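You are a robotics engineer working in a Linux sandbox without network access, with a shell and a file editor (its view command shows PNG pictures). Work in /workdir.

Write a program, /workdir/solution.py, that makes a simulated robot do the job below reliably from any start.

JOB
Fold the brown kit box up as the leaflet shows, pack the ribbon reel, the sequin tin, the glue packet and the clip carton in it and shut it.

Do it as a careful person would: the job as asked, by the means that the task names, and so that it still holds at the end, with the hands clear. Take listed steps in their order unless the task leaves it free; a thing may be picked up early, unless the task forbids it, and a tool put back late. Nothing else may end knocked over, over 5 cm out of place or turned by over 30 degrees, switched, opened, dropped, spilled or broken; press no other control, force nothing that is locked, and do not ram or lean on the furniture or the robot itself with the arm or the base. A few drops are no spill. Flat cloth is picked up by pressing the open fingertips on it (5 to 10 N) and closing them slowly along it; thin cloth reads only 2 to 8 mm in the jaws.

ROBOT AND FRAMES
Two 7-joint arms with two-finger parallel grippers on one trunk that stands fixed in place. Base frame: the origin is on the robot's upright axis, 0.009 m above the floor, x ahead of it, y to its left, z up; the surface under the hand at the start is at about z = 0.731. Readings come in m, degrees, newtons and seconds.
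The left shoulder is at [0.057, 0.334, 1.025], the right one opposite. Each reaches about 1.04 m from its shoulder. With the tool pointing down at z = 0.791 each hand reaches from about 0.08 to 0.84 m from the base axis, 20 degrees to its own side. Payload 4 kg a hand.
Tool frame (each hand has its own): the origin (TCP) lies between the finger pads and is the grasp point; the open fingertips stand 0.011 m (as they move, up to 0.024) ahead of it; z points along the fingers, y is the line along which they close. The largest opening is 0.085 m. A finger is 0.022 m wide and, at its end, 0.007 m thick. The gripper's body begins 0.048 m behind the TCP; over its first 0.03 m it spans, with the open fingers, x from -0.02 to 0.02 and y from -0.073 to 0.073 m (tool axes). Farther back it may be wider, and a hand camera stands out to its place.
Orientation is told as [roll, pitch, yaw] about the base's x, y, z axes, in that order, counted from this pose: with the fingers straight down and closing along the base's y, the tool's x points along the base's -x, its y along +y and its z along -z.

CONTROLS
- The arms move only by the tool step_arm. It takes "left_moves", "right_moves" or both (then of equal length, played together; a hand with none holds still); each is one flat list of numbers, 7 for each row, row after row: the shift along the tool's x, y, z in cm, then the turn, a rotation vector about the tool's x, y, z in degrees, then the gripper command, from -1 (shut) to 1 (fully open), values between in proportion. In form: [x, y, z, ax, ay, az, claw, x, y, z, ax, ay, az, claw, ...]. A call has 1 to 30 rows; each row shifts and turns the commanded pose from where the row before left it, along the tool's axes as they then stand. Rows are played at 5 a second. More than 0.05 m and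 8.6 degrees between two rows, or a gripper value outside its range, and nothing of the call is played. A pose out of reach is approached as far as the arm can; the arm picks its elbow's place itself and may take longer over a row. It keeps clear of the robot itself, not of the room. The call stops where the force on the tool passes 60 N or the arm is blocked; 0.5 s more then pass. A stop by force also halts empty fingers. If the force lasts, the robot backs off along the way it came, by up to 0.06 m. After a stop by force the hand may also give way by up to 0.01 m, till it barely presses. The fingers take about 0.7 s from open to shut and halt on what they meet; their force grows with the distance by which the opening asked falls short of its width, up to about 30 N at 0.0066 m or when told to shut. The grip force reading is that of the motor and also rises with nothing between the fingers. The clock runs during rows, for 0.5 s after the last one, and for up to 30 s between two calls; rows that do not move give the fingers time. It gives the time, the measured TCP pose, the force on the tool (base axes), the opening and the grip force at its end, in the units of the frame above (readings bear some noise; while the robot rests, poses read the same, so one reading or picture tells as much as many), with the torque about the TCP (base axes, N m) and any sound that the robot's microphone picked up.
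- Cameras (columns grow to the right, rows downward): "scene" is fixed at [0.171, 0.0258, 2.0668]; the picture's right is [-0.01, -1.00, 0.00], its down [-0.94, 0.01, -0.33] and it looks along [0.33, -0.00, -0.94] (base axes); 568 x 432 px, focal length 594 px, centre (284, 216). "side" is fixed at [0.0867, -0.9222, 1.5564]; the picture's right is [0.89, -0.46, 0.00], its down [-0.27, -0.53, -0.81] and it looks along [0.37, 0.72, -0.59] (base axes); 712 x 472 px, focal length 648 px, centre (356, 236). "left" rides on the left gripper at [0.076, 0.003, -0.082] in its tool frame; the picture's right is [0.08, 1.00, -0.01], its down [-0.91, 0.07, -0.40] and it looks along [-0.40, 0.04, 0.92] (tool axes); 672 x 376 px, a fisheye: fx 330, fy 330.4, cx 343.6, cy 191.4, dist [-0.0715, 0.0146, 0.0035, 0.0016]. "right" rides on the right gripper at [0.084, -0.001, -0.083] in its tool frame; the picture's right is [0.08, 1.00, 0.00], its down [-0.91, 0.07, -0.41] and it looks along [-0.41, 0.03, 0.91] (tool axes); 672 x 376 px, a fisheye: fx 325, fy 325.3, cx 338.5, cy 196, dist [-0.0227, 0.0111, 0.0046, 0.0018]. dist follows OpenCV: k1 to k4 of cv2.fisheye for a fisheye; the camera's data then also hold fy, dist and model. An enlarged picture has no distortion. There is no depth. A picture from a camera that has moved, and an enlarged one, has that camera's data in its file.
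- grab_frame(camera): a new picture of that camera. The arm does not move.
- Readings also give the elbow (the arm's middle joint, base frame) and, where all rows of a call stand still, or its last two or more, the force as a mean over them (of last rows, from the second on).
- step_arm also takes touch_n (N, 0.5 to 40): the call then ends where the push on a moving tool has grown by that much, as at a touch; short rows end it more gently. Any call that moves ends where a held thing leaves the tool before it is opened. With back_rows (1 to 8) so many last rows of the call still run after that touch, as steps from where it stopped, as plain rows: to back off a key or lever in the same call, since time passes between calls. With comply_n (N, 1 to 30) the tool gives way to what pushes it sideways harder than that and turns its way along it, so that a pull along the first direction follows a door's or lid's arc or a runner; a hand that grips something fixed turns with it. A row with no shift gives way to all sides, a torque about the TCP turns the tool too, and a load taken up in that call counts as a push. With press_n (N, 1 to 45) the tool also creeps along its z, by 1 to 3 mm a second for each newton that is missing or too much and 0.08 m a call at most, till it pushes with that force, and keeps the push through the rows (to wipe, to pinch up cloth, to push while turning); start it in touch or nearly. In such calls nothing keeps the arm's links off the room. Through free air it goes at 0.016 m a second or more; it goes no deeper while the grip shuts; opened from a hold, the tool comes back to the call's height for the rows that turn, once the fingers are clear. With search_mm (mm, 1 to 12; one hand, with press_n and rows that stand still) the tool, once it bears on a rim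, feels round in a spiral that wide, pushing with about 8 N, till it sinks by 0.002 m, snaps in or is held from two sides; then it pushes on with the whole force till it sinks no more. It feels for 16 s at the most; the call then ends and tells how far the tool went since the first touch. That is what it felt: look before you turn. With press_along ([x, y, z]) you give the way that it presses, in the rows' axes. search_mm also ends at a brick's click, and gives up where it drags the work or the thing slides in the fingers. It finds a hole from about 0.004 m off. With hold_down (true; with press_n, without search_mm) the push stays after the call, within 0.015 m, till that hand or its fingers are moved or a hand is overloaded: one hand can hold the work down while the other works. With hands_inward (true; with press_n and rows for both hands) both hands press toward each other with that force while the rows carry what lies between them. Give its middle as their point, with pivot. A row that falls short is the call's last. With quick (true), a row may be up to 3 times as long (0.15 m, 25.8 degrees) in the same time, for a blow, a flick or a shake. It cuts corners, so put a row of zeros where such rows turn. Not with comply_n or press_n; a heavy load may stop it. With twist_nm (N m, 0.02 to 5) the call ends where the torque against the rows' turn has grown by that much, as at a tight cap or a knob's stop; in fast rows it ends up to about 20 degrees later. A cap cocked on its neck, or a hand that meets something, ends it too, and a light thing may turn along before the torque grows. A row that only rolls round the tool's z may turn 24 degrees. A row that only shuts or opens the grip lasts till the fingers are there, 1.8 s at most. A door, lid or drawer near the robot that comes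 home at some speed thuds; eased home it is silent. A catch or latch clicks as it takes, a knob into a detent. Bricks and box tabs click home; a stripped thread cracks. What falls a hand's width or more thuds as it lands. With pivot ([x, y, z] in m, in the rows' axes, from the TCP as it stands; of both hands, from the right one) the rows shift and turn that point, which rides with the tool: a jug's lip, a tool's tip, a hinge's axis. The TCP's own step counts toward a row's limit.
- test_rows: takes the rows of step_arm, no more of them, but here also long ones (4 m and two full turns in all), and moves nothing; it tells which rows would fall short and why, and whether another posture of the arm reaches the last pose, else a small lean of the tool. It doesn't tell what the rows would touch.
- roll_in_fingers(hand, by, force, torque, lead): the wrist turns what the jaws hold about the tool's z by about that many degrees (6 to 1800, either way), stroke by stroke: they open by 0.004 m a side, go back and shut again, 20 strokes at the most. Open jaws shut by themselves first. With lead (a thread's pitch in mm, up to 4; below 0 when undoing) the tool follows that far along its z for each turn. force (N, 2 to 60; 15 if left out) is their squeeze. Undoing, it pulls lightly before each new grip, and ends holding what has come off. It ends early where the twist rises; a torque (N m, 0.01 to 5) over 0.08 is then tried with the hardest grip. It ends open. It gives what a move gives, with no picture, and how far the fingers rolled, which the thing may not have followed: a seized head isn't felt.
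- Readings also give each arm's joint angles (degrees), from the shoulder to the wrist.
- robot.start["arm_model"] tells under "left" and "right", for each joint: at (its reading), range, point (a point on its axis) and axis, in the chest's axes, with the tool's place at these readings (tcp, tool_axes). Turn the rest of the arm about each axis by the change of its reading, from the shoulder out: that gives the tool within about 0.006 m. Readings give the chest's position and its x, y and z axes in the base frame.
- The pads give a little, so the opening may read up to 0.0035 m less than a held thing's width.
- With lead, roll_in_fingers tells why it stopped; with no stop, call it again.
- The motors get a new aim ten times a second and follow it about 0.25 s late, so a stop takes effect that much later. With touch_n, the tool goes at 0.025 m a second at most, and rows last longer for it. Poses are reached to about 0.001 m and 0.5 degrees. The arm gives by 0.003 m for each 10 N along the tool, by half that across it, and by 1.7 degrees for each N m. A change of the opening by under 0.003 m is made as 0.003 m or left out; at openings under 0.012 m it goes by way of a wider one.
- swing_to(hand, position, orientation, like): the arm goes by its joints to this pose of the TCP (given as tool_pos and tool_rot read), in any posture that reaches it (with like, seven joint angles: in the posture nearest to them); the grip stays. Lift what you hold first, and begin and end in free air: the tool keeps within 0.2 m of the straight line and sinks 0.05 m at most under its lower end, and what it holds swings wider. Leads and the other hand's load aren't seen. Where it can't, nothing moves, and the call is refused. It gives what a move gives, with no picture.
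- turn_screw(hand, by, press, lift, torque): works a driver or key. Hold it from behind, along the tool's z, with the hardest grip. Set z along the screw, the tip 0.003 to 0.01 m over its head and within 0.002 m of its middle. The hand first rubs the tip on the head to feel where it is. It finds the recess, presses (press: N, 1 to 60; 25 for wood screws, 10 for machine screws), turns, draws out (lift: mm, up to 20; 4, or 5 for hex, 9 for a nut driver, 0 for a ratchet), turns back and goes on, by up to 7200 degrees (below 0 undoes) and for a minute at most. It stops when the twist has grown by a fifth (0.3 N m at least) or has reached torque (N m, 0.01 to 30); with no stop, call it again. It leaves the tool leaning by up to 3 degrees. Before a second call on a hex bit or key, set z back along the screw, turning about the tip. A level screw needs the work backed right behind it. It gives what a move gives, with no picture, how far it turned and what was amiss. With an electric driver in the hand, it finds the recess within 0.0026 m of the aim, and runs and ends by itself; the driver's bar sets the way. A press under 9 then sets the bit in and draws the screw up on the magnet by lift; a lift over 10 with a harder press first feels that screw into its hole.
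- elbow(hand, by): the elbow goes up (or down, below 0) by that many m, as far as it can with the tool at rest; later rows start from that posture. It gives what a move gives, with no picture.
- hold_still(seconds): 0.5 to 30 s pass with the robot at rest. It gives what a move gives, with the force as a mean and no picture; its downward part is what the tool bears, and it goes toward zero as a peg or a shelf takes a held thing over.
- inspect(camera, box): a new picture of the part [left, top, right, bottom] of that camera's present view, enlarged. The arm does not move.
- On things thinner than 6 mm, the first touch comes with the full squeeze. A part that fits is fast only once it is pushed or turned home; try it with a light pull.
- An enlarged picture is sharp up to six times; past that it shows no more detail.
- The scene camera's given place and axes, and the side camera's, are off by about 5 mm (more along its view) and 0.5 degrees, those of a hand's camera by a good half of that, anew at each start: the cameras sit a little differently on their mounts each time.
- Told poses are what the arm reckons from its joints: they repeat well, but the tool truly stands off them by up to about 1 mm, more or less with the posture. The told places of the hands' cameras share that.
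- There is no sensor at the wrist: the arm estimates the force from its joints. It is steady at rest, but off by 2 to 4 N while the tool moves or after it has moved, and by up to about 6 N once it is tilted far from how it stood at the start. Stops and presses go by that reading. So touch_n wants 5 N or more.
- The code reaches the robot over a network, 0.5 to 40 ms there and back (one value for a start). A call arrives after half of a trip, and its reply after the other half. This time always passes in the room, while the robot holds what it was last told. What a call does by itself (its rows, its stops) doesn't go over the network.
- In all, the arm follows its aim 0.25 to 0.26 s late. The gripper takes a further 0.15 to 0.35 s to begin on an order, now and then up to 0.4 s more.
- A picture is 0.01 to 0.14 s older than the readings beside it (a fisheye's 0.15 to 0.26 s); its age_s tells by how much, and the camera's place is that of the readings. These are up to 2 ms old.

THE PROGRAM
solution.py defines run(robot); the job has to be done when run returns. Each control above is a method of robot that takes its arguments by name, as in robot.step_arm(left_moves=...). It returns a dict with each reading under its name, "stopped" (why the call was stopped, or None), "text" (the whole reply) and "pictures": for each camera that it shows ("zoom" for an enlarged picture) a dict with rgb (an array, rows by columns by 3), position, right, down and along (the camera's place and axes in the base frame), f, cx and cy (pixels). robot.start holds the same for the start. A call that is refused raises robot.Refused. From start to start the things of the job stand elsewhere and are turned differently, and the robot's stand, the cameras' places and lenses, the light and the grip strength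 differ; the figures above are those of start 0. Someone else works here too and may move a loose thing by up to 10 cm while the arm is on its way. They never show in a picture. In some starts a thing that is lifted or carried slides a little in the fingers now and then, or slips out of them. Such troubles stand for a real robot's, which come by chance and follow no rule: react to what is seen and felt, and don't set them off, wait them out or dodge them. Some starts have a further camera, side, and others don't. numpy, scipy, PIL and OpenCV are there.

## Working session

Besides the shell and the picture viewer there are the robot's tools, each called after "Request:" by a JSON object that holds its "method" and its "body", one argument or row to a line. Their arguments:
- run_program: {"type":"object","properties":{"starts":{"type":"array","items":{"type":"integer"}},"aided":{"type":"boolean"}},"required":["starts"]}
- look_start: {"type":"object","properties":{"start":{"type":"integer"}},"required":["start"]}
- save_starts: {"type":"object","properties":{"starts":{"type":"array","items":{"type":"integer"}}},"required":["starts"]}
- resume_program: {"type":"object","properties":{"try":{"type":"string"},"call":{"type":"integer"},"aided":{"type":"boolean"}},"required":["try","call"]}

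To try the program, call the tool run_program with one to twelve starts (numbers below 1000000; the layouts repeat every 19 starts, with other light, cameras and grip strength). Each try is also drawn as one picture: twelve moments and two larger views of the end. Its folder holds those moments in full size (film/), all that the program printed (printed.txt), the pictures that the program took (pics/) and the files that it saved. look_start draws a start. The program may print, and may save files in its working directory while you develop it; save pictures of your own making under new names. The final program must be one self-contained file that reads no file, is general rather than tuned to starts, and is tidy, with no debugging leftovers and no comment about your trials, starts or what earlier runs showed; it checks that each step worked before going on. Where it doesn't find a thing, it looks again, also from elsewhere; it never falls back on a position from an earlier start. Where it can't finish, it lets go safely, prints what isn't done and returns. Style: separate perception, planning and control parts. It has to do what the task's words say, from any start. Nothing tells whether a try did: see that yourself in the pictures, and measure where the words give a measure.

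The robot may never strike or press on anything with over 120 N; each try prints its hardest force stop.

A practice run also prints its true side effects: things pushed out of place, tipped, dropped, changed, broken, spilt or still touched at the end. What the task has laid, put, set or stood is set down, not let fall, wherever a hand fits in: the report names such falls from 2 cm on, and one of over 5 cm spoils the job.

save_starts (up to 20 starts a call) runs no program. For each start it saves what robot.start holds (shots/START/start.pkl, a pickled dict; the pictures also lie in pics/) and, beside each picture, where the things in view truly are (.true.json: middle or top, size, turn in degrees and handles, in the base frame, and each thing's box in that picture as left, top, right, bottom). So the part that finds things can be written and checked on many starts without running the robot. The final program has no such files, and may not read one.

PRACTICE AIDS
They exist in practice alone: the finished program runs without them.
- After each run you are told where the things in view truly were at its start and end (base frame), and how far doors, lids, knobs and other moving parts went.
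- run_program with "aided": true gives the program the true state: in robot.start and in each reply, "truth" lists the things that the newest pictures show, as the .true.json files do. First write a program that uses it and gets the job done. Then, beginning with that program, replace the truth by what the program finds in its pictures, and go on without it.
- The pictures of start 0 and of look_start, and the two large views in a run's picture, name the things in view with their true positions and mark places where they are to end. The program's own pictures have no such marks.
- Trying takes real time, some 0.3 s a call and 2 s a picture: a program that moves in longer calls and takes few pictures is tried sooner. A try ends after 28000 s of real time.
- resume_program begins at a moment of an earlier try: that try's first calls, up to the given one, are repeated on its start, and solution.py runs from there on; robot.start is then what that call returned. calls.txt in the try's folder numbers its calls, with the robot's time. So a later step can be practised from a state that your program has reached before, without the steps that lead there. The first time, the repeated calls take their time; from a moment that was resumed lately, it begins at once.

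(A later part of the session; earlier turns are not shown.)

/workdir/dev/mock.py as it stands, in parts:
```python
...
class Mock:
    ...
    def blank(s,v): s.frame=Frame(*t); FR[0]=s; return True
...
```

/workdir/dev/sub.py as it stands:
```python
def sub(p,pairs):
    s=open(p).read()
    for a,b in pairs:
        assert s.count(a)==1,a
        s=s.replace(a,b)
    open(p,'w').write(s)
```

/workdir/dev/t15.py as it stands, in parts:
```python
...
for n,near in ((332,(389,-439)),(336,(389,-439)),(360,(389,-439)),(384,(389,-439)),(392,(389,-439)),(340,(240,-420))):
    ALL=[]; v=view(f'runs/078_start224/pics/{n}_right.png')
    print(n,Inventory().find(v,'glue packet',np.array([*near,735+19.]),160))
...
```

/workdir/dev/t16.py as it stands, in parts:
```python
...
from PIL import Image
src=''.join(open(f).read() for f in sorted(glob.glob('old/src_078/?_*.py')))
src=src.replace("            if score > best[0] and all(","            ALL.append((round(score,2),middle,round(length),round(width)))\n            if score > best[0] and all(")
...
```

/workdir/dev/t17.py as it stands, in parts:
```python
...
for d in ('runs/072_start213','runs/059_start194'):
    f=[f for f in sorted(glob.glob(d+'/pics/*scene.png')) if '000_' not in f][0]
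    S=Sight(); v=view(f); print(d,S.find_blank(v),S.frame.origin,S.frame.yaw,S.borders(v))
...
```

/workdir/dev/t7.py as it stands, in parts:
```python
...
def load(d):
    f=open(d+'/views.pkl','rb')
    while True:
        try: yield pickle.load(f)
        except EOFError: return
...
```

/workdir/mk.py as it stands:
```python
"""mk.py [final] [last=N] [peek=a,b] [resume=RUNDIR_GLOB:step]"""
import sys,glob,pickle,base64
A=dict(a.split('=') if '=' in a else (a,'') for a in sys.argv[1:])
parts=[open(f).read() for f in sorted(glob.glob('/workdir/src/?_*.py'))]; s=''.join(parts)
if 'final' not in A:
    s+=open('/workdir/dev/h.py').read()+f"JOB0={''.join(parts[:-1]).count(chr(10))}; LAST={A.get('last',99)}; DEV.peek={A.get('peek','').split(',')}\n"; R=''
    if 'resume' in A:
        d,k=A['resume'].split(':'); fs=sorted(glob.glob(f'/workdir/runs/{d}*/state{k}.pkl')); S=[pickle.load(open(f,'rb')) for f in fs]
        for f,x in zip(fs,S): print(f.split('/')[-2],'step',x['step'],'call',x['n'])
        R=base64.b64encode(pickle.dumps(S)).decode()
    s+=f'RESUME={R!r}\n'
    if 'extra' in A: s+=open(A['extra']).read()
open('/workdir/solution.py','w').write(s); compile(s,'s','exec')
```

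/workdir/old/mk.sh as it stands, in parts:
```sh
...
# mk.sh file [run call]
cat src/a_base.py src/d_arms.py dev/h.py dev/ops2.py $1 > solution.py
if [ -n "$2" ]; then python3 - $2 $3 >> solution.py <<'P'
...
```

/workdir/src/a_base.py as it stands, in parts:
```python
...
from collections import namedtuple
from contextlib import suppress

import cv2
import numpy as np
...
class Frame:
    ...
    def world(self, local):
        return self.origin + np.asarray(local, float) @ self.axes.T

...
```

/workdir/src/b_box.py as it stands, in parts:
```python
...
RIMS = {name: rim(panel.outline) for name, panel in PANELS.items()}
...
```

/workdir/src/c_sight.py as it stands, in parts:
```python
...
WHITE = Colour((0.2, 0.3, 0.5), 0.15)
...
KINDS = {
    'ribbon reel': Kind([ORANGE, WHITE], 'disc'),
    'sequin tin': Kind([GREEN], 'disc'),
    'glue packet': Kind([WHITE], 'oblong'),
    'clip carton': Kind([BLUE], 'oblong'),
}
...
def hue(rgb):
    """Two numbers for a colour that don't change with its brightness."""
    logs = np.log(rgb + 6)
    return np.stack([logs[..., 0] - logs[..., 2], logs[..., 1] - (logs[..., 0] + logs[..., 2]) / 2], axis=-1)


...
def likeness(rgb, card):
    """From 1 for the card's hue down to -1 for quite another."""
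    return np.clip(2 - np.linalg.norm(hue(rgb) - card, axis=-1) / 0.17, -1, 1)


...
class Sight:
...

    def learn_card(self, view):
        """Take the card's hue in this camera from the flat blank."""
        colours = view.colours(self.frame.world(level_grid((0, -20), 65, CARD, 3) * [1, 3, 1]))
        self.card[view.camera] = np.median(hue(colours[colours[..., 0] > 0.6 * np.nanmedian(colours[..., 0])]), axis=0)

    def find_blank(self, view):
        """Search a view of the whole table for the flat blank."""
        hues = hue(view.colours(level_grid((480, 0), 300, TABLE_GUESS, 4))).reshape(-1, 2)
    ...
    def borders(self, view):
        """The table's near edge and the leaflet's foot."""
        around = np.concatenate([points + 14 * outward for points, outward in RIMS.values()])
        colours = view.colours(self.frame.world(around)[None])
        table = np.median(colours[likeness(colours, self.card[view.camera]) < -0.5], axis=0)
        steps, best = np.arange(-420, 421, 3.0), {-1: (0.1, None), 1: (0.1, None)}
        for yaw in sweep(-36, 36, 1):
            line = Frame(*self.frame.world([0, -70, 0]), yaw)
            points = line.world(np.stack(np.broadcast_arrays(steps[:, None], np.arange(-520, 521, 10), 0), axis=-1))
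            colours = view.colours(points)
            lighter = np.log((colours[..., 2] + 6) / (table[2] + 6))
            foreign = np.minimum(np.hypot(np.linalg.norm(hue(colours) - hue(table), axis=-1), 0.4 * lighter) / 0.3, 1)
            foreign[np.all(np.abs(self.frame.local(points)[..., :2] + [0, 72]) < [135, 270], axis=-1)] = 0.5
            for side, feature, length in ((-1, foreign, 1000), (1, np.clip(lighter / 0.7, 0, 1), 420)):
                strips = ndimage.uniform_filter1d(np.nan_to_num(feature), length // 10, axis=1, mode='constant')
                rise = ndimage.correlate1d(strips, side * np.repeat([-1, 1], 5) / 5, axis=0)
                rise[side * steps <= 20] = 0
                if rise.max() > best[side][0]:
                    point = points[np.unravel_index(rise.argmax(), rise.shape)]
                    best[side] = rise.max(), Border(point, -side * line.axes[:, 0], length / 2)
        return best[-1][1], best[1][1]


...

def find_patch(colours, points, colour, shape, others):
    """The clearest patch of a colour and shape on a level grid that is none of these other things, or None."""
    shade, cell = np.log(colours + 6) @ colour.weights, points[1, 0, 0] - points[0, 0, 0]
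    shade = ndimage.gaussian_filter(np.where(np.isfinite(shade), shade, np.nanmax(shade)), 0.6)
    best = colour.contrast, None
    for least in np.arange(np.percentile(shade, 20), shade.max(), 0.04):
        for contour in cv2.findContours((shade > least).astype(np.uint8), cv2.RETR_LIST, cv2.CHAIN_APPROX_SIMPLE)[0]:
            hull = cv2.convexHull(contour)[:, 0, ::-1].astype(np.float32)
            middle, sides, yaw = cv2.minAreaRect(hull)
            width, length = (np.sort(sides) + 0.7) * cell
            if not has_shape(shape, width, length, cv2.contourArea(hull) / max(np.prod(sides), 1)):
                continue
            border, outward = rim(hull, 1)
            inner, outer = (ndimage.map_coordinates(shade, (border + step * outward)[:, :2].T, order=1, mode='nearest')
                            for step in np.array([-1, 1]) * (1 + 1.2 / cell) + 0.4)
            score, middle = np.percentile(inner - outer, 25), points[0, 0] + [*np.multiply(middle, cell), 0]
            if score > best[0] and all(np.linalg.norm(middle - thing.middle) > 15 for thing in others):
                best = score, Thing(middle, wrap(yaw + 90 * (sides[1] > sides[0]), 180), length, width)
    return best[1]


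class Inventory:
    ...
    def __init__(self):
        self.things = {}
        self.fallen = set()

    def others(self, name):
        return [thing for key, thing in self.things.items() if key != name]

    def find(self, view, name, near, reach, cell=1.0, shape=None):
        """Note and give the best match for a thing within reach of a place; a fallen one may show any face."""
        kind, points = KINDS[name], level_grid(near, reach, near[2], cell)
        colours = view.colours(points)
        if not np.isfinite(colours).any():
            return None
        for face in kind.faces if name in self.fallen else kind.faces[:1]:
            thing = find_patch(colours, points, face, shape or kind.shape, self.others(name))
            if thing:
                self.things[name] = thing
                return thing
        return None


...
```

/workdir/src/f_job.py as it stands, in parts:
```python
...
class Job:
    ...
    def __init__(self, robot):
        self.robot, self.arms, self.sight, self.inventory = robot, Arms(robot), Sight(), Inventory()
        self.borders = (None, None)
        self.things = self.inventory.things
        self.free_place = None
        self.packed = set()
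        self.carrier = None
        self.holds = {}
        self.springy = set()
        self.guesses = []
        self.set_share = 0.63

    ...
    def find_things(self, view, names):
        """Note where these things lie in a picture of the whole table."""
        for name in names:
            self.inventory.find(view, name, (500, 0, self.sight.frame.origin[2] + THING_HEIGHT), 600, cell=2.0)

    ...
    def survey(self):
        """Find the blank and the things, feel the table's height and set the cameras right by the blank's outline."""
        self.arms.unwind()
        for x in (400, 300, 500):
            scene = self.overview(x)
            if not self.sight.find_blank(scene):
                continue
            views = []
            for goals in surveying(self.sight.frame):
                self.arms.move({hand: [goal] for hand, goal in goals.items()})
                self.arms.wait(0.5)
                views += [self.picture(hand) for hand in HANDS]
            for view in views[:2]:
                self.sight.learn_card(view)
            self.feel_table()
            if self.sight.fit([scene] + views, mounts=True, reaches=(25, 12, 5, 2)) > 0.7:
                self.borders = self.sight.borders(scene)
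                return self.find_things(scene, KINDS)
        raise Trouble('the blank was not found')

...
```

View /tmp/a.png

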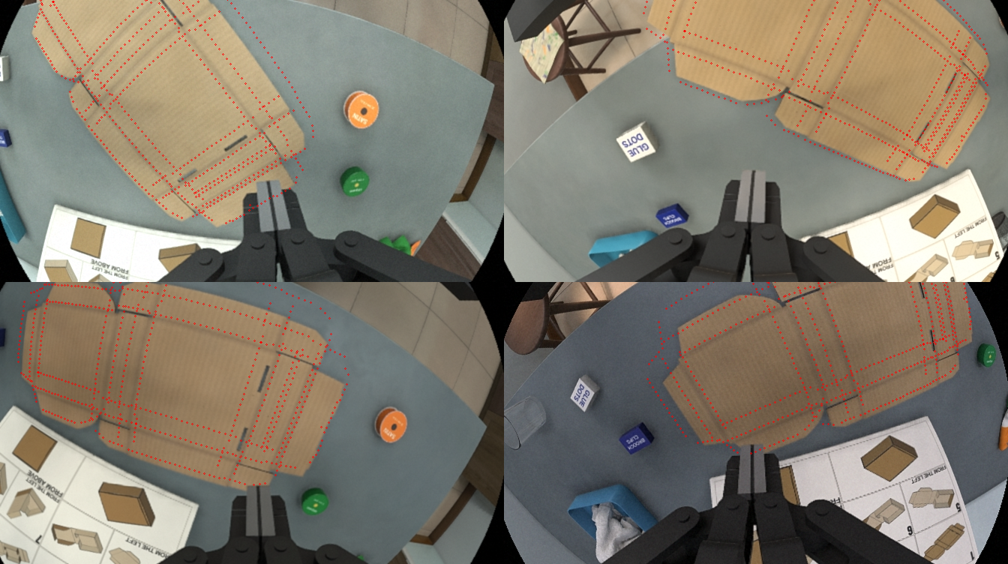

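```bash
cd /workdir && python3 - <<'E'
exec(open('dev/sub.py').read())
sub('src/c_sight.py',[
('''    def learn_card(self, view):
        """Take the card's hue in this camera from the flat blank."""
''','''    def table_colour(self, view):
        around = np.concatenate([points + 14 * outward for points, outward in RIMS.values()])
        colours = view.colours(self.frame.world(around)[None])
        return np.median(colours[likeness(colours, self.card[view.camera]) < 0.7], axis=0)

    def learn_card(self, view):
        """Take the card's hue in this camera from the flat blank; in a pale picture, set it off from the table's."""
'''),
('''np.nanmedian(colours[..., 0])]), axis=0)
''','''np.nanmedian(colours[..., 0])]), axis=0)
        gap = self.card[view.camera] - hue(self.table_colour(view))
        self.card[view.camera] += np.nan_to_num(gap * np.clip(0.44 / np.linalg.norm(gap) - 1, 0, 0.6))
'''),
('''        around = np.concatenate([points + 14 * outward for points, outward in RIMS.values()])
        colours = view.colours(self.frame.world(around)[None])
        table = np.median(colours[likeness(colours, self.card[view.camera]) < -0.5], axis=0)
''','''        table = self.table_colour(view)
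'''),
('''def find_patch(colours, points, colour, shape, others):
    """The clearest patch of a colour and shape on a level grid that is none of these other things, or None."""''',
'''def find_patch(colours, points, colour, shape, credit):
    """The clearest patch of a colour and shape on a level grid, weighed by the credit of its place, or None."""'''),
("    best = colour.contrast, None\n","    best = 0, None\n"),
('''            score, middle = np.percentile(inner - outer, 25), points[0, 0] + [*np.multiply(middle, cell), 0]
            if score > best[0] and all(np.linalg.norm(middle - thing.middle) > 15 for thing in others):
''','''            contrast, middle = np.percentile(inner - outer, 25), points[0, 0] + [*np.multiply(middle, cell), 0]
            score = contrast * credit(middle) if contrast > colour.contrast else 0
            if score > best[0]:
'''),
('''        self.fallen = set()

''','''        self.fallen = set()
        self.edge = None

'''),
('''    def find(self, view, name, near,''','''    def credit(self, name, place):
        """How likely a thing is to be at a place: not where another is, hardly off the table, most where it was."""
        if any(np.linalg.norm(place - thing.middle) < 15 for thing in self.others(name)):
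            return 0
        if self.edge and (place - self.edge.point) @ self.edge.inward < 0:
            return 0.2
        return 1.5 if name in self.things and np.linalg.norm(place - self.things[name].middle) < 20 else 1

    def find(self, view, name, near,'''),
("shape or kind.shape, self.others(name))","shape or kind.shape, partial(self.credit, name))"),
])
sub('src/a_base.py',[("from contextlib import suppress\n","from contextlib import suppress\nfrom functools import partial\n")])
sub('src/f_job.py',[
('''        """Note where these things lie in a picture of the whole table."""
        for name in names:
''','''        """Note where these things lie in a picture of the whole table; white ones last, as others bear white print."""
        for name in sorted(names, key=lambda name: KINDS[name].faces[0] == WHITE):
'''),
('''                self.borders = self.sight.borders(scene)
''','''                self.borders = self.sight.borders(scene)
                self.inventory.edge = self.borders[0]
''')])
E
awk 'length>120' src/*.py; cat > dev/t20.py <<'E'
import glob,json,sys,warnings
from PIL import Image
import numpy as np, cv2
warnings.simplefilter('ignore'); cv2.setNumThreads(1)
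def mod(p):
    g={}; exec(''.join(open(f).read() for f in sorted(glob.glob(p+'/?_*.py'))),g); return g
O,N=mod('old/src_078'),mod('src')
def view(G,f,sat):
    l=json.load(open(f[:-3]+'json')); x=np.array(Image.open(f).convert('RGB'),float); m=x.mean(-1,keepdims=True); l['rgb']=m+sat*(x-m)
    return G['View'](f.split('_')[-1][:-4],l,np.zeros(6),[G['at']((0,0,-5000),G['tool'](0))])
def one(G,f,sat):
    S=G['Sight'](); v=view(G,f,sat)
    if not S.find_blank(v): return None
    b=S.borders(v); I=G['Inventory'](); I.edge=b[0]
    for n in ('ribbon reel','sequin tin','clip carton','glue packet'): I.find(v,n,(500,0,S.frame.origin[2]+19),600,2.0)
    return np.r_[S.frame.origin[:2],S.frame.yaw], [((S.frame.world([0,-70,0])-x.point)@x.inward,np.degrees(np.arctan(x.inward[1]/x.inward[0]))) if x else (999,99) for x in b], [I.things[n].middle if n in I.things else np.zeros(3) for n in G['KINDS']]
def job(d):
    f=[f for f in sorted(glob.glob(d+'/pics/*scene.png')) if '000_' not in f][0]
    ref=one(N,f,1); o=[]
    if ref is None: return d+' NEW FAILS'
    for tag,G,s in (('old',O,1),('old.7',O,.7),('new.7',N,.7)):
        r=one(G,f,s)
        if r is None: o.append(tag+' none'); continue
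        e=[np.abs(np.array(a)-b).max() for a,b in zip(r,ref)]
        if e[0]>2 or e[1]>7 or e[2]>4: o.append(f'{tag} {np.round(e).astype(int).tolist()}')
    return d[14:]+' '+'; '.join(o) if o else ''
from multiprocessing import Pool
for o in Pool(2).map(job,sys.argv[1:]):
    if o: print(o)
I=N['Inventory'](); 
for n in (332,336,360): print(I.find(view(N,f'runs/078_start224/pics/{n}_right.png',1),'glue packet',np.array([389,-439,754.]),160).middle)
E
time timeout 570 python3 dev/t20.py runs/059* runs/072* runs/078*
```

```text
192 old.7 none
193 old.7 none
194 old.7 none
195 old.7 [0, 840, 0]
196 old.7 [0, 846, 0]
197 old.7 none
198 old.7 [0, 879, 1]
199 old.7 none
200 old.7 none
201 old.7 [0, 864, 2]
202 old.7 none
203 old.7 none
204 old.7 [0, 846, 1]
205 old.7 none
206 old.7 [0, 828, 0]
207 old.7 none
208 old.7 none
209 old.7 none
210 old.7 [0, 870, 0]
211 old.7 none
212 old.7 [0, 834, 1]
213 old [0, 843, 0]; old.7 none
214 old.7 [0, 837, 0]
215 old.7 none
216 old.7 [0, 804, 0]
217 old.7 none
218 old.7 none
219 old.7 none
220 old.7 none
221 old.7 none
222 old.7 none
223 old.7 none
224 old.7 [0, 804, 1]
225 old.7 none
[ 391.08581543 -437.87591553  754.        ]
[ 391.44618225 -438.56919861  754.        ]
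[ 391.85327148 -438.73797607  754.        ]
real	1m3.518s
user	1m52.480s
sys	0m2.447s
```

```bash
cd /workdir && python3 mk.py final && cp -r src old/src_079
```

```text
(no output)
```

Request:
{"method": "run_program", "body": {
  "starts": [226,227,228,229,230,231,232,233,234,235,236,243]
}}

```text
start 226: the program ran to its end; ended at 615 s after 350 calls; force stops 0; side effects: none; picture: runs/079_start226/film.png
truly, at the start (base frame, m): brown kit box middle [0.443, 0.017, 0.743], turned 167.0 degrees; ribbon reel middle [0.374, 0.291, 0.751], turned -83.0 degrees; brown kit box inside top [0.443, 0.015, 0.745], turned 167.0 degrees; sequin tin middle [0.505, 0.226, 0.752], turned -45.0 degrees; glue packet middle [0.392, -0.389, 0.751], turned -73.0 degrees; clip carton middle [0.492, -0.356, 0.75], turned -74.0 degrees; brown kit box left lid wing middle [0.488, -0.218, 0.743], turned to 0.0 degrees (shut 90.0, open 0.0); brown kit box lid middle [0.396, -0.194, 0.743], turned to 0.0 degrees (shut 90.0, open 0.0); brown kit box lid flap middle [0.373, -0.293, 0.743], turned to 0.0 degrees (shut 90.0, open 0.0); brown kit box inner wall middle [0.48, 0.178, 0.743], turned to 0.0 degrees (shut 90.0, open 0.0); brown kit box wall top middle [0.474, 0.152, 0.743], turned to -0.0 degrees (shut 90.0, open 0.0); brown kit box front wall middle [0.468, 0.125, 0.743], turned to -0.0 degrees (shut 90.0, open 0.0); brown kit box left back ear middle [0.522, -0.114, 0.743], turned to 0.0 degrees (shut 90.0, open 0.0); brown kit box left front ear middle [0.571, 0.103, 0.743], turned to -0.0 degrees (shut 90.0, open 0.0); brown kit box back wall middle [0.419, -0.091, 0.743], turned to -0.0 degrees (shut 90.0, open 0.0); brown kit box right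 front ear middle [0.365, 0.15, 0.743], turned to -0.0 degrees (shut 90.0, open 0.0)
truly, at the end (base frame, m): brown kit box middle [0.463, 0.064, 0.743], turned 176.0 degrees; ribbon reel middle [0.43, 0.086, 0.754], turned -53.0 degrees; brown kit box inside top [0.463, 0.062, 0.745], turned 176.0 degrees; sequin tin middle [0.496, 0.082, 0.755], turned -164.0 degrees; glue packet middle [0.431, 0.022, 0.754], turned -94.0 degrees; clip carton middle [0.491, 0.017, 0.753], turned -94.0 degrees; brown kit box wall top middle [0.469, 0.147, 0.792], turned to 90.3 degrees (shut 90.0, open 0.0); brown kit box front wall middle [0.469, 0.151, 0.768], turned to 89.4 degrees (shut 90.0, open 0.0); brown kit box inner wall middle [0.469, 0.144, 0.768], turned to 88.8 degrees (shut 90.0, open 0.0); brown kit box lid flap middle [0.468, 0.139, 0.765], turned to 84.9 degrees (shut 90.0, open 0.0); brown kit box right front ear middle [0.417, 0.151, 0.768], turned to 89.6 degrees (shut 90.0, open 0.0); brown kit box left front ear middle [0.521, 0.144, 0.768], turned to 89.6 degrees (shut 90.0, open 0.0); brown kit box lid middle [0.463, 0.057, 0.788], turned to 94.8 degrees (shut 90.0, open 0.0); brown kit box right side middle [0.382, 0.07, 0.768], turned to 89.6 degrees (shut 90.0, open 0.0); brown kit box right lid wing middle [0.389, 0.065, 0.77], turned to 98.1 degrees (shut 90.0, open 0.0); brown kit box left side middle [0.545, 0.058, 0.768], turned to 89.6 degrees (shut 90.0, open 0.0)
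truly, parts that move: brown kit box left lid wing turns from 90 (shut) to 0 (open) degrees: 0 at the start, 0 to 164 on the way, 97 at the end; brown kit box lid turns from 90 (shut) to 0 (open) degrees: 0 at the start, -0.1 to 94.8 on the way, 94.8 at the end; brown kit box lid flap turns from 90 (shut) to 0 (open) degrees: 0 at the start, 0 to 108.2 on the way, 84.9 at the end; brown kit box inner wall turns from 90 (shut) to 0 (open) degrees: 0 at the start, 0 to 118 on the way, 88.8 at the end; brown kit box wall top turns from 90 (shut) to 0 (open) degrees: -0 at the start, -0.1 to 91 on the way, 90.3 at the end; brown kit box front wall turns from 90 (shut) to 0 (open) degrees: -0 at the start, -0.1 to 92 on the way, 89.4 at the end; brown kit box left back ear turns from 90 (shut) to 0 (open) degrees: 0 at the start, -9.1 to 151.6 on the way, 89.4 at the end; brown kit box left front ear turns from 90 (shut) to 0 (open) degrees: -0 at the start, -9.2 to 155.2 on the way, 89.6 at the end
The box is folded, packed and shut.

start 227: the program ran to its end; ended at 644 s after 367 calls; force stops 0; side effects: none; picture: runs/079_start227/film.png
truly, at the start (base frame, m): brown kit box middle [0.434, 0.099, 0.744], turned 130.0 degrees; ribbon reel middle [0.403, 0.329, 0.751], turned -93.0 degrees; brown kit box inside top [0.433, 0.098, 0.745], turned 130.0 degrees; sequin tin middle [0.537, 0.41, 0.753], turned -107.0 degrees; glue packet middle [0.438, -0.278, 0.752], turned -66.0 degrees; clip carton middle [0.544, -0.301, 0.751], turned -97.0 degrees; brown kit box right front ear middle [0.453, 0.252, 0.744], turned to 0.0 degrees (shut 90.0, open 0.0); brown kit box wall top middle [0.54, 0.188, 0.744], turned to -0.0 degrees (shut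 90.0, open 0.0); brown kit box inner wall middle [0.561, 0.205, 0.744], turned to 0.0 degrees (shut 90.0, open 0.0); brown kit box front wall middle [0.519, 0.17, 0.744], turned to -0.0 degrees (shut 90.0, open 0.0); brown kit box right side middle [0.367, 0.18, 0.744], turned to 0.0 degrees (shut 90.0, open 0.0); white t-shirt middle [0.732, -0.494, 0.781], its own corners (two of the hem, then the upper outer ends) [[0.731, -0.432, 0.748], [0.736, -0.496, 0.748], [0.639, -0.536, 0.747], [0.809, -0.444, 0.748]], the middle of its top edge [0.731, -0.585, 0.75], 19% lying open; laundry tray middle [0.727, -0.494, 0.771], turned -89.0 degrees; brown kit box left lid wing middle [0.328, -0.115, 0.744], turned to 0.0 degrees (shut 90.0, open 0.0); brown kit box left back ear middle [0.418, -0.053, 0.744], turned to 0.0 degrees (shut 90.0, open 0.0); brown kit box left front ear middle [0.588, 0.09, 0.744], turned to -0.0 degrees (shut 90.0, open 0.0)
truly, at the end (base frame, m): brown kit box middle [0.466, 0.154, 0.744], turned 178.0 degrees; ribbon reel middle [0.433, 0.174, 0.754], turned -63.0 degrees; brown kit box inside top [0.466, 0.152, 0.745], turned 178.0 degrees; sequin tin middle [0.497, 0.172, 0.756], turned -77.0 degrees; glue packet middle [0.436, 0.114, 0.755], turned -92.0 degrees; clip carton middle [0.495, 0.111, 0.754], turned -92.0 degrees; brown kit box wall top middle [0.469, 0.238, 0.792], turned to 90.8 degrees (shut 90.0, open 0.0); brown kit box front wall middle [0.469, 0.241, 0.768], turned to 89.4 degrees (shut 90.0, open 0.0); brown kit box inner wall middle [0.469, 0.234, 0.768], turned to 88.3 degrees (shut 90.0, open 0.0); brown kit box lid flap middle [0.469, 0.229, 0.766], turned to 85.0 degrees (shut 90.0, open 0.0); brown kit box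 left front ear middle [0.522, 0.235, 0.768], turned to 89.6 degrees (shut 90.0, open 0.0); brown kit box right front ear middle [0.417, 0.24, 0.768], turned to 89.6 degrees (shut 90.0, open 0.0); brown kit box lid middle [0.466, 0.147, 0.788], turned to 94.7 degrees (shut 90.0, open 0.0); brown kit box left lid wing middle [0.54, 0.147, 0.77], turned to 98.4 degrees (shut 90.0, open 0.0); brown kit box left side middle [0.547, 0.151, 0.768], turned to 89.6 degrees (shut 90.0, open 0.0); brown kit box right lid wing middle [0.391, 0.153, 0.77], turned to 97.7 degrees (shut 90.0, open 0.0)
truly, parts that move: brown kit box right front ear turns from 90 (shut) to 0 (open) degrees: 0 at the start, -12.4 to 153.8 on the way, 89.6 at the end; brown kit box wall top turns from 90 (shut) to 0 (open) degrees: -0 at the start, -0.1 to 91.7 on the way, 90.8 at the end; brown kit box inner wall turns from 90 (shut) to 0 (open) degrees: 0 at the start, 0 to 120 on the way, 88.3 at the end; brown kit box front wall turns from 90 (shut) to 0 (open) degrees: -0 at the start, -0.1 to 91.8 on the way, 89.4 at the end; brown kit box right side turns from 90 (shut) to 0 (open) degrees: 0 at the start, 0 to 140.4 on the way, 89.6 at the end; brown kit box left lid wing turns from 90 (shut) to 0 (open) degrees: 0 at the start, 0 to 166.6 on the way, 98.4 at the end; brown kit box left back ear turns from 90 (shut) to 0 (open) degrees: 0 at the start, -11.5 to 150.1 on the way, 89.4 at the end; brown kit box left front ear turns from 90 (shut) to 0 (open) degrees: -0 at the start, -11.5 to 155.7 on the way, 89.6 at the end
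The box is folded, packed and shut.

start 228: the program ran to its end; ended at 632 s after 352 calls; force stops 0; side effects: none; picture: runs/079_start228/film.png
truly, at the start (base frame, m): brown kit box middle [0.594, 0.102, 0.732], turned 177.0 degrees; ribbon reel middle [0.512, 0.345, 0.74], turned -66.0 degrees; brown kit box inside top [0.594, 0.1, 0.734], turned 177.0 degrees; sequin tin middle [0.617, 0.333, 0.74], turned -93.0 degrees; glue packet middle [0.485, -0.352, 0.74], turned -113.0 degrees; clip carton middle [0.649, -0.341, 0.739], turned -75.0 degrees; brown kit box right lid wing middle [0.489, -0.113, 0.732], turned to 0.0 degrees (shut 90.0, open 0.0); brown kit box lid middle [0.585, -0.114, 0.732], turned to 0.0 degrees (shut 90.0, open 0.0); brown kit box lid flap middle [0.58, -0.215, 0.732], turned to 0.0 degrees (shut 90.0, open 0.0); brown kit box right front ear middle [0.494, 0.219, 0.732], turned to -0.0 degrees (shut 90.0, open 0.0); brown kit box right back ear middle [0.484, -0.003, 0.732], turned to 0.0 degrees (shut 90.0, open 0.0); brown kit box back wall middle [0.589, -0.009, 0.732], turned to -0.0 degrees (shut 90.0, open 0.0); brown kit box left lid wing middle [0.68, -0.121, 0.732], turned to 0.0 degrees (shut 90.0, open 0.0); brown kit box wall top middle [0.6, 0.24, 0.732], turned to -0.0 degrees (shut 90.0, open 0.0); brown kit box inner wall middle [0.602, 0.267, 0.732], turned to 0.0 degrees (shut 90.0, open 0.0); brown kit box front wall middle [0.599, 0.213, 0.732], turned to -0.0 degrees (shut 90.0, open 0.0)
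truly, at the end (base frame, m): brown kit box middle [0.558, 0.044, 0.732], turned -177.0 degrees; ribbon reel middle [0.524, 0.062, 0.743], turned -36.0 degrees; brown kit box inside top [0.558, 0.042, 0.734], turned -177.0 degrees; sequin tin middle [0.589, 0.066, 0.743], turned -62.0 degrees; glue packet middle [0.53, 0.001, 0.743], turned -87.0 degrees; brown kit box wall top middle [0.553, 0.127, 0.78], turned to 91.3 degrees (shut 90.0, open 0.0); brown kit box front wall middle [0.553, 0.131, 0.756], turned to 89.4 degrees (shut 90.0, open 0.0); brown kit box inner wall middle [0.553, 0.124, 0.756], turned to 87.9 degrees (shut 90.0, open 0.0); brown kit box lid flap middle [0.554, 0.119, 0.754], turned to 84.9 degrees (shut 90.0, open 0.0); brown kit box right front ear middle [0.501, 0.124, 0.756], turned to 89.6 degrees (shut 90.0, open 0.0); brown kit box left front ear middle [0.605, 0.13, 0.756], turned to 89.6 degrees (shut 90.0, open 0.0); brown kit box lid middle [0.558, 0.037, 0.777], turned to 94.8 degrees (shut 90.0, open 0.0); brown kit box right side middle [0.476, 0.039, 0.756], turned to 89.6 degrees (shut 90.0, open 0.0); brown kit box right lid wing middle [0.484, 0.035, 0.758], turned to 98.0 degrees (shut 90.0, open 0.0); brown kit box left lid wing middle [0.632, 0.044, 0.758], turned to 98.3 degrees (shut 90.0, open 0.0); brown kit box left side middle [0.639, 0.049, 0.756], turned to 89.6 degrees (shut 90.0, open 0.0)
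truly, parts that move: brown kit box right lid wing turns from 90 (shut) to 0 (open) degrees: 0 at the start, 0 to 165.7 on the way, 98 at the end; brown kit box lid turns from 90 (shut) to 0 (open) degrees: 0 at the start, -0.1 to 94.8 on the way, 94.8 at the end; brown kit box lid flap turns from 90 (shut) to 0 (open) degrees: 0 at the start, 0 to 108.9 on the way, 84.9 at the end; brown kit box right front ear turns from 90 (shut) to 0 (open) degrees: -0 at the start, -7.8 to 154.1 on the way, 89.6 at the end; brown kit box right back ear turns from 90 (shut) to 0 (open) degrees: 0 at the start, -7.8 to 152.1 on the way, 89.4 at the end; brown kit box back wall turns from 90 (shut) to 0 (open) degrees: -0 at the start, -0.1 to 90.5 on the way, 87.6 at the end; brown kit box left lid wing turns from 90 (shut) to 0 (open) degrees: 0 at the start, 0 to 166.2 on the way, 98.3 at the end; brown kit box wall top turns from 90 (shut) to 0 (open) degrees: -0 at the start, -0.1 to 92.4 on the way, 91.3 at the end
The box is folded, packed and shut.

start 229: the program ran to its end; ended at 618 s after 340 calls; force stops 0; side effects: none; picture: runs/079_start229/film.png
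truly, at the start (base frame, m): brown kit box middle [0.425, 0.105, 0.735], turned 156.0 degrees; ribbon reel middle [0.437, 0.363, 0.742], turned -88.0 degrees; brown kit box inside top [0.424, 0.103, 0.736], turned 156.0 degrees; sequin tin middle [0.529, 0.384, 0.744], turned -91.0 degrees; glue packet middle [0.398, -0.291, 0.744], turned -116.0 degrees; clip carton middle [0.497, -0.324, 0.743], turned -125.0 degrees; brown kit box left back ear middle [0.477, -0.038, 0.735], turned to 0.0 degrees (shut 90.0, open 0.0); brown kit box left lid wing middle [0.425, -0.134, 0.735], turned to 0.0 degrees (shut 90.0, open 0.0); brown kit box left side middle [0.522, 0.063, 0.735], turned to -0.0 degrees (shut 90.0, open 0.0); brown kit box inner wall middle [0.491, 0.256, 0.735], turned to 0.0 degrees (shut 90.0, open 0.0); brown kit box back wall middle [0.381, 0.003, 0.735], turned to -0.0 degrees (shut 90.0, open 0.0); brown kit box wall top middle [0.48, 0.232, 0.735], turned to -0.0 degrees (shut 90.0, open 0.0); brown kit box front wall middle [0.469, 0.206, 0.735], turned to -0.0 degrees (shut 90.0, open 0.0); brown kit box lid middle [0.338, -0.093, 0.735], turned to -0.0 degrees (shut 90.0, open 0.0); brown kit box right front ear middle [0.373, 0.25, 0.735], turned to -0.0 degrees (shut 90.0, open 0.0); brown kit box left front ear middle [0.567, 0.166, 0.735], turned to -0.0 degrees (shut 90.0, open 0.0)
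truly, at the end (base frame, m): brown kit box middle [0.458, 0.138, 0.735], turned 170.0 degrees; ribbon reel middle [0.428, 0.164, 0.745], turned -58.0 degrees; brown kit box inside top [0.457, 0.136, 0.736], turned 170.0 degrees; sequin tin middle [0.49, 0.152, 0.747], turned -61.0 degrees; glue packet middle [0.422, 0.101, 0.747], turned -100.0 degrees; clip carton middle [0.48, 0.09, 0.746], turned -100.0 degrees; brown kit box wall top middle [0.472, 0.22, 0.783], turned to 91.2 degrees (shut 90.0, open 0.0); brown kit box front wall middle [0.473, 0.224, 0.759], turned to 89.4 degrees (shut 90.0, open 0.0); brown kit box inner wall middle [0.471, 0.217, 0.759], turned to 88.0 degrees (shut 90.0, open 0.0); brown kit box lid flap middle [0.471, 0.212, 0.757], turned to 84.9 degrees (shut 90.0, open 0.0); brown kit box right front ear middle [0.421, 0.229, 0.759], turned to 89.6 degrees (shut 90.0, open 0.0); brown kit box left front ear middle [0.524, 0.211, 0.759], turned to 89.6 degrees (shut 90.0, open 0.0); brown kit box lid middle [0.456, 0.131, 0.78], turned to 94.7 degrees (shut 90.0, open 0.0); brown kit box right lid wing middle [0.384, 0.147, 0.761], turned to 98.6 degrees (shut 90.0, open 0.0); brown kit box right side middle [0.377, 0.152, 0.759], turned to 89.6 degrees (shut 90.0, open 0.0); brown kit box left side middle [0.538, 0.124, 0.759], turned to 89.6 degrees (shut 90.0, open 0.0)
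truly, parts that move: brown kit box left back ear turns from 90 (shut) to 0 (open) degrees: 0 at the start, -10.5 to 152.1 on the way, 89.4 at the end; brown kit box left lid wing turns from 90 (shut) to 0 (open) degrees: 0 at the start, 0 to 163 on the way, 96.4 at the end; brown kit box left side turns from 90 (shut) to 0 (open) degrees: -0 at the start, -0 to 139.5 on the way, 89.6 at the end; brown kit box inner wall turns from 90 (shut) to 0 (open) degrees: 0 at the start, 0 to 116.7 on the way, 88 at the end; brown kit box back wall turns from 90 (shut) to 0 (open) degrees: -0 at the start, -0.9 to 90.5 on the way, 87.6 at the end; brown kit box wall top turns from 90 (shut) to 0 (open) degrees: -0 at the start, -0 to 92.2 on the way, 91.2 at the end; brown kit box front wall turns from 90 (shut) to 0 (open) degrees: -0 at the start, -0.1 to 91 on the way, 89.4 at the end; brown kit box lid turns from 90 (shut) to 0 (open) degrees: -0 at the start, -0 to 94.8 on the way, 94.7 at the end
The box is folded, packed and shut.

start 230: the program ran to its end; ended at 653 s after 367 calls; force stops 0; side effects: none; picture: runs/079_start230/film.png
truly, at the start (base frame, m): brown kit box middle [0.464, 0.129, 0.75], turned 139.0 degrees; ribbon reel middle [0.392, 0.374, 0.757], turned -100.0 degrees; brown kit box inside top [0.463, 0.127, 0.751], turned 139.0 degrees; sequin tin middle [0.503, 0.413, 0.758], turned -72.0 degrees; glue packet middle [0.439, -0.256, 0.758], turned -85.0 degrees; clip carton middle [0.59, -0.278, 0.757], turned -80.0 degrees; brown kit box left back ear middle [0.472, -0.024, 0.75], turned to 0.0 degrees (shut 90.0, open 0.0); brown kit box left lid wing middle [0.393, -0.1, 0.75], turned to 0.0 degrees (shut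 90.0, open 0.0); brown kit box back wall middle [0.392, 0.045, 0.75], turned to -0.0 degrees (shut 90.0, open 0.0); brown kit box lid middle [0.323, -0.035, 0.75], turned to -0.0 degrees (shut 90.0, open 0.0); brown kit box left side middle [0.544, 0.06, 0.75], turned to -0.0 degrees (shut 90.0, open 0.0); brown kit box right front ear middle [0.457, 0.283, 0.75], turned to -0.0 degrees (shut 90.0, open 0.0); brown kit box lid flap middle [0.257, -0.112, 0.75], turned to -0.0 degrees (shut 90.0, open 0.0); brown kit box inner wall middle [0.572, 0.254, 0.75], turned to 0.0 degrees (shut 90.0, open 0.0); brown kit box wall top middle [0.554, 0.233, 0.75], turned to -0.0 degrees (shut 90.0, open 0.0); brown kit box right lid wing middle [0.248, 0.025, 0.75], turned to 0.0 degrees (shut 90.0, open 0.0)
truly, at the end (base frame, m): brown kit box middle [0.487, 0.147, 0.75], turned -175.0 degrees; ribbon reel middle [0.452, 0.164, 0.76], turned -70.0 degrees; brown kit box inside top [0.487, 0.145, 0.751], turned -175.0 degrees; sequin tin middle [0.515, 0.169, 0.761], turned -42.0 degrees; glue packet middle [0.462, 0.103, 0.761], turned -85.0 degrees; clip carton middle [0.522, 0.106, 0.76], turned -85.0 degrees; brown kit box wall top middle [0.48, 0.23, 0.798], turned to 90.9 degrees (shut 90.0, open 0.0); brown kit box front wall middle [0.48, 0.233, 0.774], turned to 89.4 degrees (shut 90.0, open 0.0); brown kit box inner wall middle [0.481, 0.226, 0.774], turned to 88.2 degrees (shut 90.0, open 0.0); brown kit box lid flap middle [0.481, 0.222, 0.771], turned to 84.9 degrees (shut 90.0, open 0.0); brown kit box left front ear middle [0.533, 0.234, 0.774], turned to 89.6 degrees (shut 90.0, open 0.0); brown kit box right front ear middle [0.428, 0.226, 0.774], turned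 to 89.6 degrees (shut 90.0, open 0.0); brown kit box lid middle [0.487, 0.14, 0.794], turned to 94.8 degrees (shut 90.0, open 0.0); brown kit box left lid wing middle [0.561, 0.148, 0.776], turned to 98.9 degrees (shut 90.0, open 0.0); brown kit box left side middle [0.568, 0.153, 0.774], turned to 89.6 degrees (shut 90.0, open 0.0); brown kit box right side middle [0.405, 0.14, 0.774], turned to 89.6 degrees (shut 90.0, open 0.0)
truly, parts that move: brown kit box left back ear turns from 90 (shut) to 0 (open) degrees: 0 at the start, -10 to 153.1 on the way, 89.4 at the end; brown kit box left lid wing turns from 90 (shut) to 0 (open) degrees: 0 at the start, 0 to 167.3 on the way, 98.9 at the end; brown kit box back wall turns from 90 (shut) to 0 (open) degrees: -0 at the start, -0.1 to 90.5 on the way, 87.6 at the end; brown kit box lid turns from 90 (shut) to 0 (open) degrees: -0 at the start, -0 to 94.8 on the way, 94.8 at the end; brown kit box left side turns from 90 (shut) to 0 (open) degrees: -0 at the start, -0 to 139.3 on the way, 89.6 at the end; brown kit box right front ear turns from 90 (shut) to 0 (open) degrees: -0 at the start, -14.1 to 153.4 on the way, 89.6 at the end; brown kit box lid flap turns from 90 (shut) to 0 (open) degrees: -0 at the start, -0 to 110.8 on the way, 84.9 at the end; brown kit box inner wall turns from 90 (shut) to 0 (open) degrees: 0 at the start, 0 to 118.6 on the way, 88.2 at the end
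The box is folded, packed and shut.

start 231: the program ran to its end; ended at 611 s after 348 calls; force stops 0; side effects: none; picture: runs/079_start231/film.png
truly, at the start (base frame, m): brown kit box middle [0.509, 0.064, 0.738], turned -179.0 degrees; ribbon reel middle [0.452, 0.348, 0.746], turned -100.0 degrees; brown kit box inside top [0.509, 0.062, 0.739], turned -179.0 degrees; sequin tin middle [0.614, 0.291, 0.746], turned -102.0 degrees; glue packet middle [0.398, -0.414, 0.747], turned -72.0 degrees; clip carton middle [0.515, -0.374, 0.745], turned -87.0 degrees; brown kit box lid flap middle [0.516, -0.253, 0.738], turned to 0.0 degrees (shut 90.0, open 0.0); brown kit box lid middle [0.514, -0.153, 0.738], turned to 0.0 degrees (shut 90.0, open 0.0); brown kit box left lid wing middle [0.61, -0.153, 0.738], turned to 0.0 degrees (shut 90.0, open 0.0); brown kit box right lid wing middle [0.418, -0.158, 0.738], turned to 0.0 degrees (shut 90.0, open 0.0); box leaflet middle [0.762, -0.102, 0.869], turned -96.0 degrees; brown kit box back wall middle [0.511, -0.047, 0.738], turned to -0.0 degrees (shut 90.0, open 0.0); brown kit box left back ear middle [0.617, -0.044, 0.738], turned to 0.0 degrees (shut 90.0, open 0.0); brown kit box right front ear middle [0.401, 0.173, 0.738], turned to -0.0 degrees (shut 90.0, open 0.0); brown kit box right back ear middle [0.406, -0.049, 0.738], turned to 0.0 degrees (shut 90.0, open 0.0); brown kit box front wall middle [0.506, 0.174, 0.738], turned to -0.0 degrees (shut 90.0, open 0.0)
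truly, at the end (base frame, m): brown kit box middle [0.486, 0.073, 0.738], turned 176.0 degrees; ribbon reel middle [0.455, 0.096, 0.749], turned -70.0 degrees; brown kit box inside top [0.486, 0.071, 0.739], turned 176.0 degrees; sequin tin middle [0.518, 0.091, 0.749], turned -71.0 degrees; glue packet middle [0.453, 0.032, 0.75], turned -94.0 degrees; clip carton middle [0.515, 0.026, 0.748], turned -94.0 degrees; brown kit box wall top middle [0.493, 0.156, 0.786], turned to 91.4 degrees (shut 90.0, open 0.0); brown kit box front wall middle [0.493, 0.16, 0.762], turned to 89.4 degrees (shut 90.0, open 0.0); brown kit box inner wall middle [0.492, 0.153, 0.762], turned to 87.8 degrees (shut 90.0, open 0.0); brown kit box lid flap middle [0.492, 0.148, 0.759], turned to 86.0 degrees (shut 90.0, open 0.0); brown kit box left front ear middle [0.545, 0.152, 0.762], turned to 89.6 degrees (shut 90.0, open 0.0); brown kit box right front ear middle [0.44, 0.16, 0.762], turned to 89.6 degrees (shut 90.0, open 0.0); brown kit box lid middle [0.486, 0.067, 0.782], turned to 93.9 degrees (shut 90.0, open 0.0); brown kit box left lid wing middle [0.56, 0.064, 0.764], turned to 97.9 degrees (shut 90.0, open 0.0); brown kit box left side middle [0.568, 0.067, 0.762], turned to 89.5 degrees (shut 90.0, open 0.0); brown kit box right lid wing middle [0.412, 0.075, 0.764], turned to 98.5 degrees (shut 90.0, open 0.0)
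truly, parts that move: brown kit box lid flap turns from 90 (shut) to 0 (open) degrees: 0 at the start, 0 to 107 on the way, 86 at the end; brown kit box lid turns from 90 (shut) to 0 (open) degrees: 0 at the start, -0.1 to 93.9 on the way, 93.9 at the end; brown kit box left lid wing turns from 90 (shut) to 0 (open) degrees: 0 at the start, 0 to 165.4 on the way, 97.9 at the end; brown kit box right lid wing turns from 90 (shut) to 0 (open) degrees: 0 at the start, 0 to 166.5 on the way, 98.5 at the end; brown kit box back wall turns from 90 (shut) to 0 (open) degrees: -0 at the start, -0.1 to 90.5 on the way, 88.5 at the end; brown kit box left back ear turns from 90 (shut) to 0 (open) degrees: 0 at the start, -10.9 to 153 on the way, 89.5 at the end; brown kit box right front ear turns from 90 (shut) to 0 (open) degrees: -0 at the start, -12.2 to 153.2 on the way, 89.6 at the end; brown kit box right back ear turns from 90 (shut) to 0 (open) degrees: 0 at the start, -12.2 to 151.6 on the way, 89.5 at the end
The box is folded, packed and shut.

start 232: the program ran to its end; ended at 747 s after 448 calls; force stops 0; side effects: none; picture: runs/079_start232/film.png
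truly, at the start (base frame, m): brown kit box middle [0.48, 0.219, 0.731], turned -170.0 degrees; ribbon reel middle [0.449, 0.468, 0.739], turned -83.0 degrees; brown kit box inside top [0.48, 0.218, 0.733], turned -170.0 degrees; sequin tin middle [0.593, 0.451, 0.74], turned -76.0 degrees; glue packet middle [0.513, -0.182, 0.739], turned -54.0 degrees; clip carton middle [0.595, -0.218, 0.739], turned -74.0 degrees; brown kit box inner wall middle [0.451, 0.382, 0.731], turned to 0.0 degrees (shut 90.0, open 0.0); brown kit box wall top middle [0.456, 0.355, 0.731], turned to -0.0 degrees (shut 90.0, open 0.0); brown kit box front wall middle [0.461, 0.328, 0.731], turned to -0.0 degrees (shut 90.0, open 0.0); brown kit box left front ear middle [0.564, 0.348, 0.731], turned to -0.0 degrees (shut 90.0, open 0.0); brown kit box lid flap middle [0.534, -0.093, 0.731], turned to 0.0 degrees (shut 90.0, open 0.0); brown kit box lid middle [0.517, 0.006, 0.731], turned to 0.0 degrees (shut 90.0, open 0.0); brown kit box left lid wing middle [0.611, 0.019, 0.731], turned to 0.0 degrees (shut 90.0, open 0.0); brown kit box right front ear middle [0.356, 0.312, 0.731], turned to -0.0 degrees (shut 90.0, open 0.0); brown kit box right lid wing middle [0.423, -0.013, 0.731], turned to 0.0 degrees (shut 90.0, open 0.0); brown kit box left side middle [0.584, 0.237, 0.731], turned to 0.0 degrees (shut 90.0, open 0.0)
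truly, at the end (base frame, m): brown kit box middle [0.453, 0.194, 0.731], turned -164.0 degrees; ribbon reel middle [0.417, 0.205, 0.742], turned -52.0 degrees; brown kit box inside top [0.454, 0.192, 0.733], turned -164.0 degrees; sequin tin middle [0.478, 0.222, 0.743], turned 19.0 degrees; glue packet middle [0.436, 0.145, 0.742], turned 106.0 degrees; clip carton middle [0.494, 0.161, 0.742], turned -74.0 degrees; brown kit box wall top middle [0.431, 0.274, 0.779], turned to 90.7 degrees (shut 90.0, open 0.0); brown kit box front wall middle [0.43, 0.278, 0.756], turned to 89.4 degrees (shut 90.0, open 0.0); brown kit box inner wall middle [0.432, 0.271, 0.756], turned to 88.5 degrees (shut 90.0, open 0.0); brown kit box lid flap middle [0.433, 0.266, 0.753], turned to 85.5 degrees (shut 90.0, open 0.0); brown kit box right front ear middle [0.38, 0.26, 0.756], turned to 89.6 degrees (shut 90.0, open 0.0); brown kit box left front ear middle [0.482, 0.288, 0.756], turned to 89.6 degrees (shut 90.0, open 0.0); brown kit box lid middle [0.455, 0.187, 0.776], turned to 94.3 degrees (shut 90.0, open 0.0); brown kit box right lid wing middle [0.383, 0.17, 0.758], turned to 98.5 degrees (shut 90.0, open 0.0); brown kit box right side middle [0.375, 0.172, 0.756], turned to 89.6 degrees (shut 90.0, open 0.0); brown kit box left lid wing middle [0.527, 0.21, 0.758], turned to 96.3 degrees (shut 90.0, open 0.0)
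truly, parts that move: brown kit box inner wall turns from 90 (shut) to 0 (open) degrees: 0 at the start, 0 to 118.3 on the way, 88.5 at the end; brown kit box wall top turns from 90 (shut) to 0 (open) degrees: -0 at the start, -0 to 91.9 on the way, 90.7 at the end; brown kit box front wall turns from 90 (shut) to 0 (open) degrees: -0 at the start, -0.1 to 91.5 on the way, 89.4 at the end; brown kit box left front ear turns from 90 (shut) to 0 (open) degrees: -0 at the start, -10.1 to 155.7 on the way, 89.6 at the end; brown kit box lid flap turns from 90 (shut) to 0 (open) degrees: 0 at the start, 0 to 109.6 on the way, 85.5 at the end; brown kit box lid turns from 90 (shut) to 0 (open) degrees: 0 at the start, 0 to 94.3 on the way, 94.3 at the end; brown kit box left lid wing turns from 90 (shut) to 0 (open) degrees: 0 at the start, 0 to 162.9 on the way, 96.3 at the end; brown kit box right front ear turns from 90 (shut) to 0 (open) degrees: -0 at the start, -12.8 to 153.7 on the way, 89.6 at the end
The sequin tin slipped out of the fingers.
The box is folded, packed and shut.

start 233: the program ran to its end; ended at 623 s after 349 calls; force stops 0; side effects: none; picture: runs/079_start233/film.png
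truly, at the start (base frame, m): brown kit box middle [0.566, 0.078, 0.733], turned 157.0 degrees; ribbon reel middle [0.589, 0.318, 0.74], turned -81.0 degrees; brown kit box inside top [0.565, 0.077, 0.734], turned 157.0 degrees; sequin tin middle [0.649, 0.34, 0.742], turned -97.0 degrees; glue packet middle [0.446, -0.397, 0.74], turned -134.0 degrees; clip carton middle [0.59, -0.331, 0.74], turned -83.0 degrees; brown kit box lid flap middle [0.442, -0.214, 0.733], turned to 0.0 degrees (shut 90.0, open 0.0); brown kit box right front ear middle [0.513, 0.223, 0.733], turned to -0.0 degrees (shut 90.0, open 0.0); brown kit box left lid wing middle [0.568, -0.161, 0.733], turned to 0.0 degrees (shut 90.0, open 0.0); brown kit box lid middle [0.481, -0.121, 0.733], turned to 0.0 degrees (shut 90.0, open 0.0); brown kit box right side middle [0.469, 0.12, 0.733], turned to 0.0 degrees (shut 90.0, open 0.0); brown kit box front wall middle [0.609, 0.18, 0.733], turned to -0.0 degrees (shut 90.0, open 0.0); brown kit box wall top middle [0.62, 0.205, 0.733], turned to -0.0 degrees (shut 90.0, open 0.0); brown kit box inner wall middle [0.631, 0.23, 0.733], turned to 0.0 degrees (shut 90.0, open 0.0); brown kit box right lid wing middle [0.392, -0.086, 0.733], turned to 0.0 degrees (shut 90.0, open 0.0); brown kit box back wall middle [0.523, -0.024, 0.733], turned to -0.0 degrees (shut 90.0, open 0.0)
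truly, at the end (base frame, m): brown kit box middle [0.557, 0.073, 0.733], turned 169.0 degrees; ribbon reel middle [0.527, 0.099, 0.743], turned -49.0 degrees; brown kit box inside top [0.556, 0.071, 0.734], turned 169.0 degrees; sequin tin middle [0.591, 0.086, 0.745], turned -68.0 degrees; clip carton middle [0.579, 0.023, 0.743], turned -101.0 degrees; brown kit box wall top middle [0.573, 0.155, 0.781], turned to 90.8 degrees (shut 90.0, open 0.0); brown kit box front wall middle [0.573, 0.158, 0.757], turned to 89.4 degrees (shut 90.0, open 0.0); brown kit box inner wall middle [0.572, 0.151, 0.757], turned to 88.4 degrees (shut 90.0, open 0.0); brown kit box lid flap middle [0.571, 0.147, 0.755], turned to 85.0 degrees (shut 90.0, open 0.0); brown kit box right front ear middle [0.521, 0.165, 0.757], turned to 89.6 degrees (shut 90.0, open 0.0); brown kit box left front ear middle [0.624, 0.145, 0.757], turned to 89.6 degrees (shut 90.0, open 0.0); brown kit box lid middle [0.555, 0.066, 0.777], turned to 94.7 degrees (shut 90.0, open 0.0); brown kit box right lid wing middle [0.483, 0.083, 0.759], turned to 98.3 degrees (shut 90.0, open 0.0); brown kit box right side middle [0.477, 0.089, 0.757], turned to 89.6 degrees (shut 90.0, open 0.0); brown kit box left lid wing middle [0.629, 0.054, 0.759], turned to 97.5 degrees (shut 90.0, open 0.0); brown kit box left side middle [0.637, 0.057, 0.757], turned to 89.6 degrees (shut 90.0, open 0.0)
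truly, parts that move: brown kit box lid flap turns from 90 (shut) to 0 (open) degrees: 0 at the start, 0 to 106.7 on the way, 85 at the end; brown kit box right front ear turns from 90 (shut) to 0 (open) degrees: -0 at the start, -13.8 to 153.9 on the way, 89.6 at the end; brown kit box left lid wing turns from 90 (shut) to 0 (open) degrees: 0 at the start, 0 to 164.8 on the way, 97.5 at the end; brown kit box lid turns from 90 (shut) to 0 (open) degrees: 0 at the start, 0 to 94.7 on the way, 94.7 at the end; brown kit box right side turns from 90 (shut) to 0 (open) degrees: 0 at the start, 0 to 141.1 on the way, 89.6 at the end; brown kit box front wall turns from 90 (shut) to 0 (open) degrees: -0 at the start, -0.1 to 91.7 on the way, 89.4 at the end; brown kit box wall top turns from 90 (shut) to 0 (open) degrees: -0 at the start, -0 to 91.7 on the way, 90.8 at the end; brown kit box inner wall turns from 90 (shut) to 0 (open) degrees: 0 at the start, 0 to 119.1 on the way, 88.4 at the end
The box is folded, packed and shut.

start 234: the program ran to its end; ended at 642 s after 371 calls; force stops 0; side effects: none; picture: runs/079_start234/film.png
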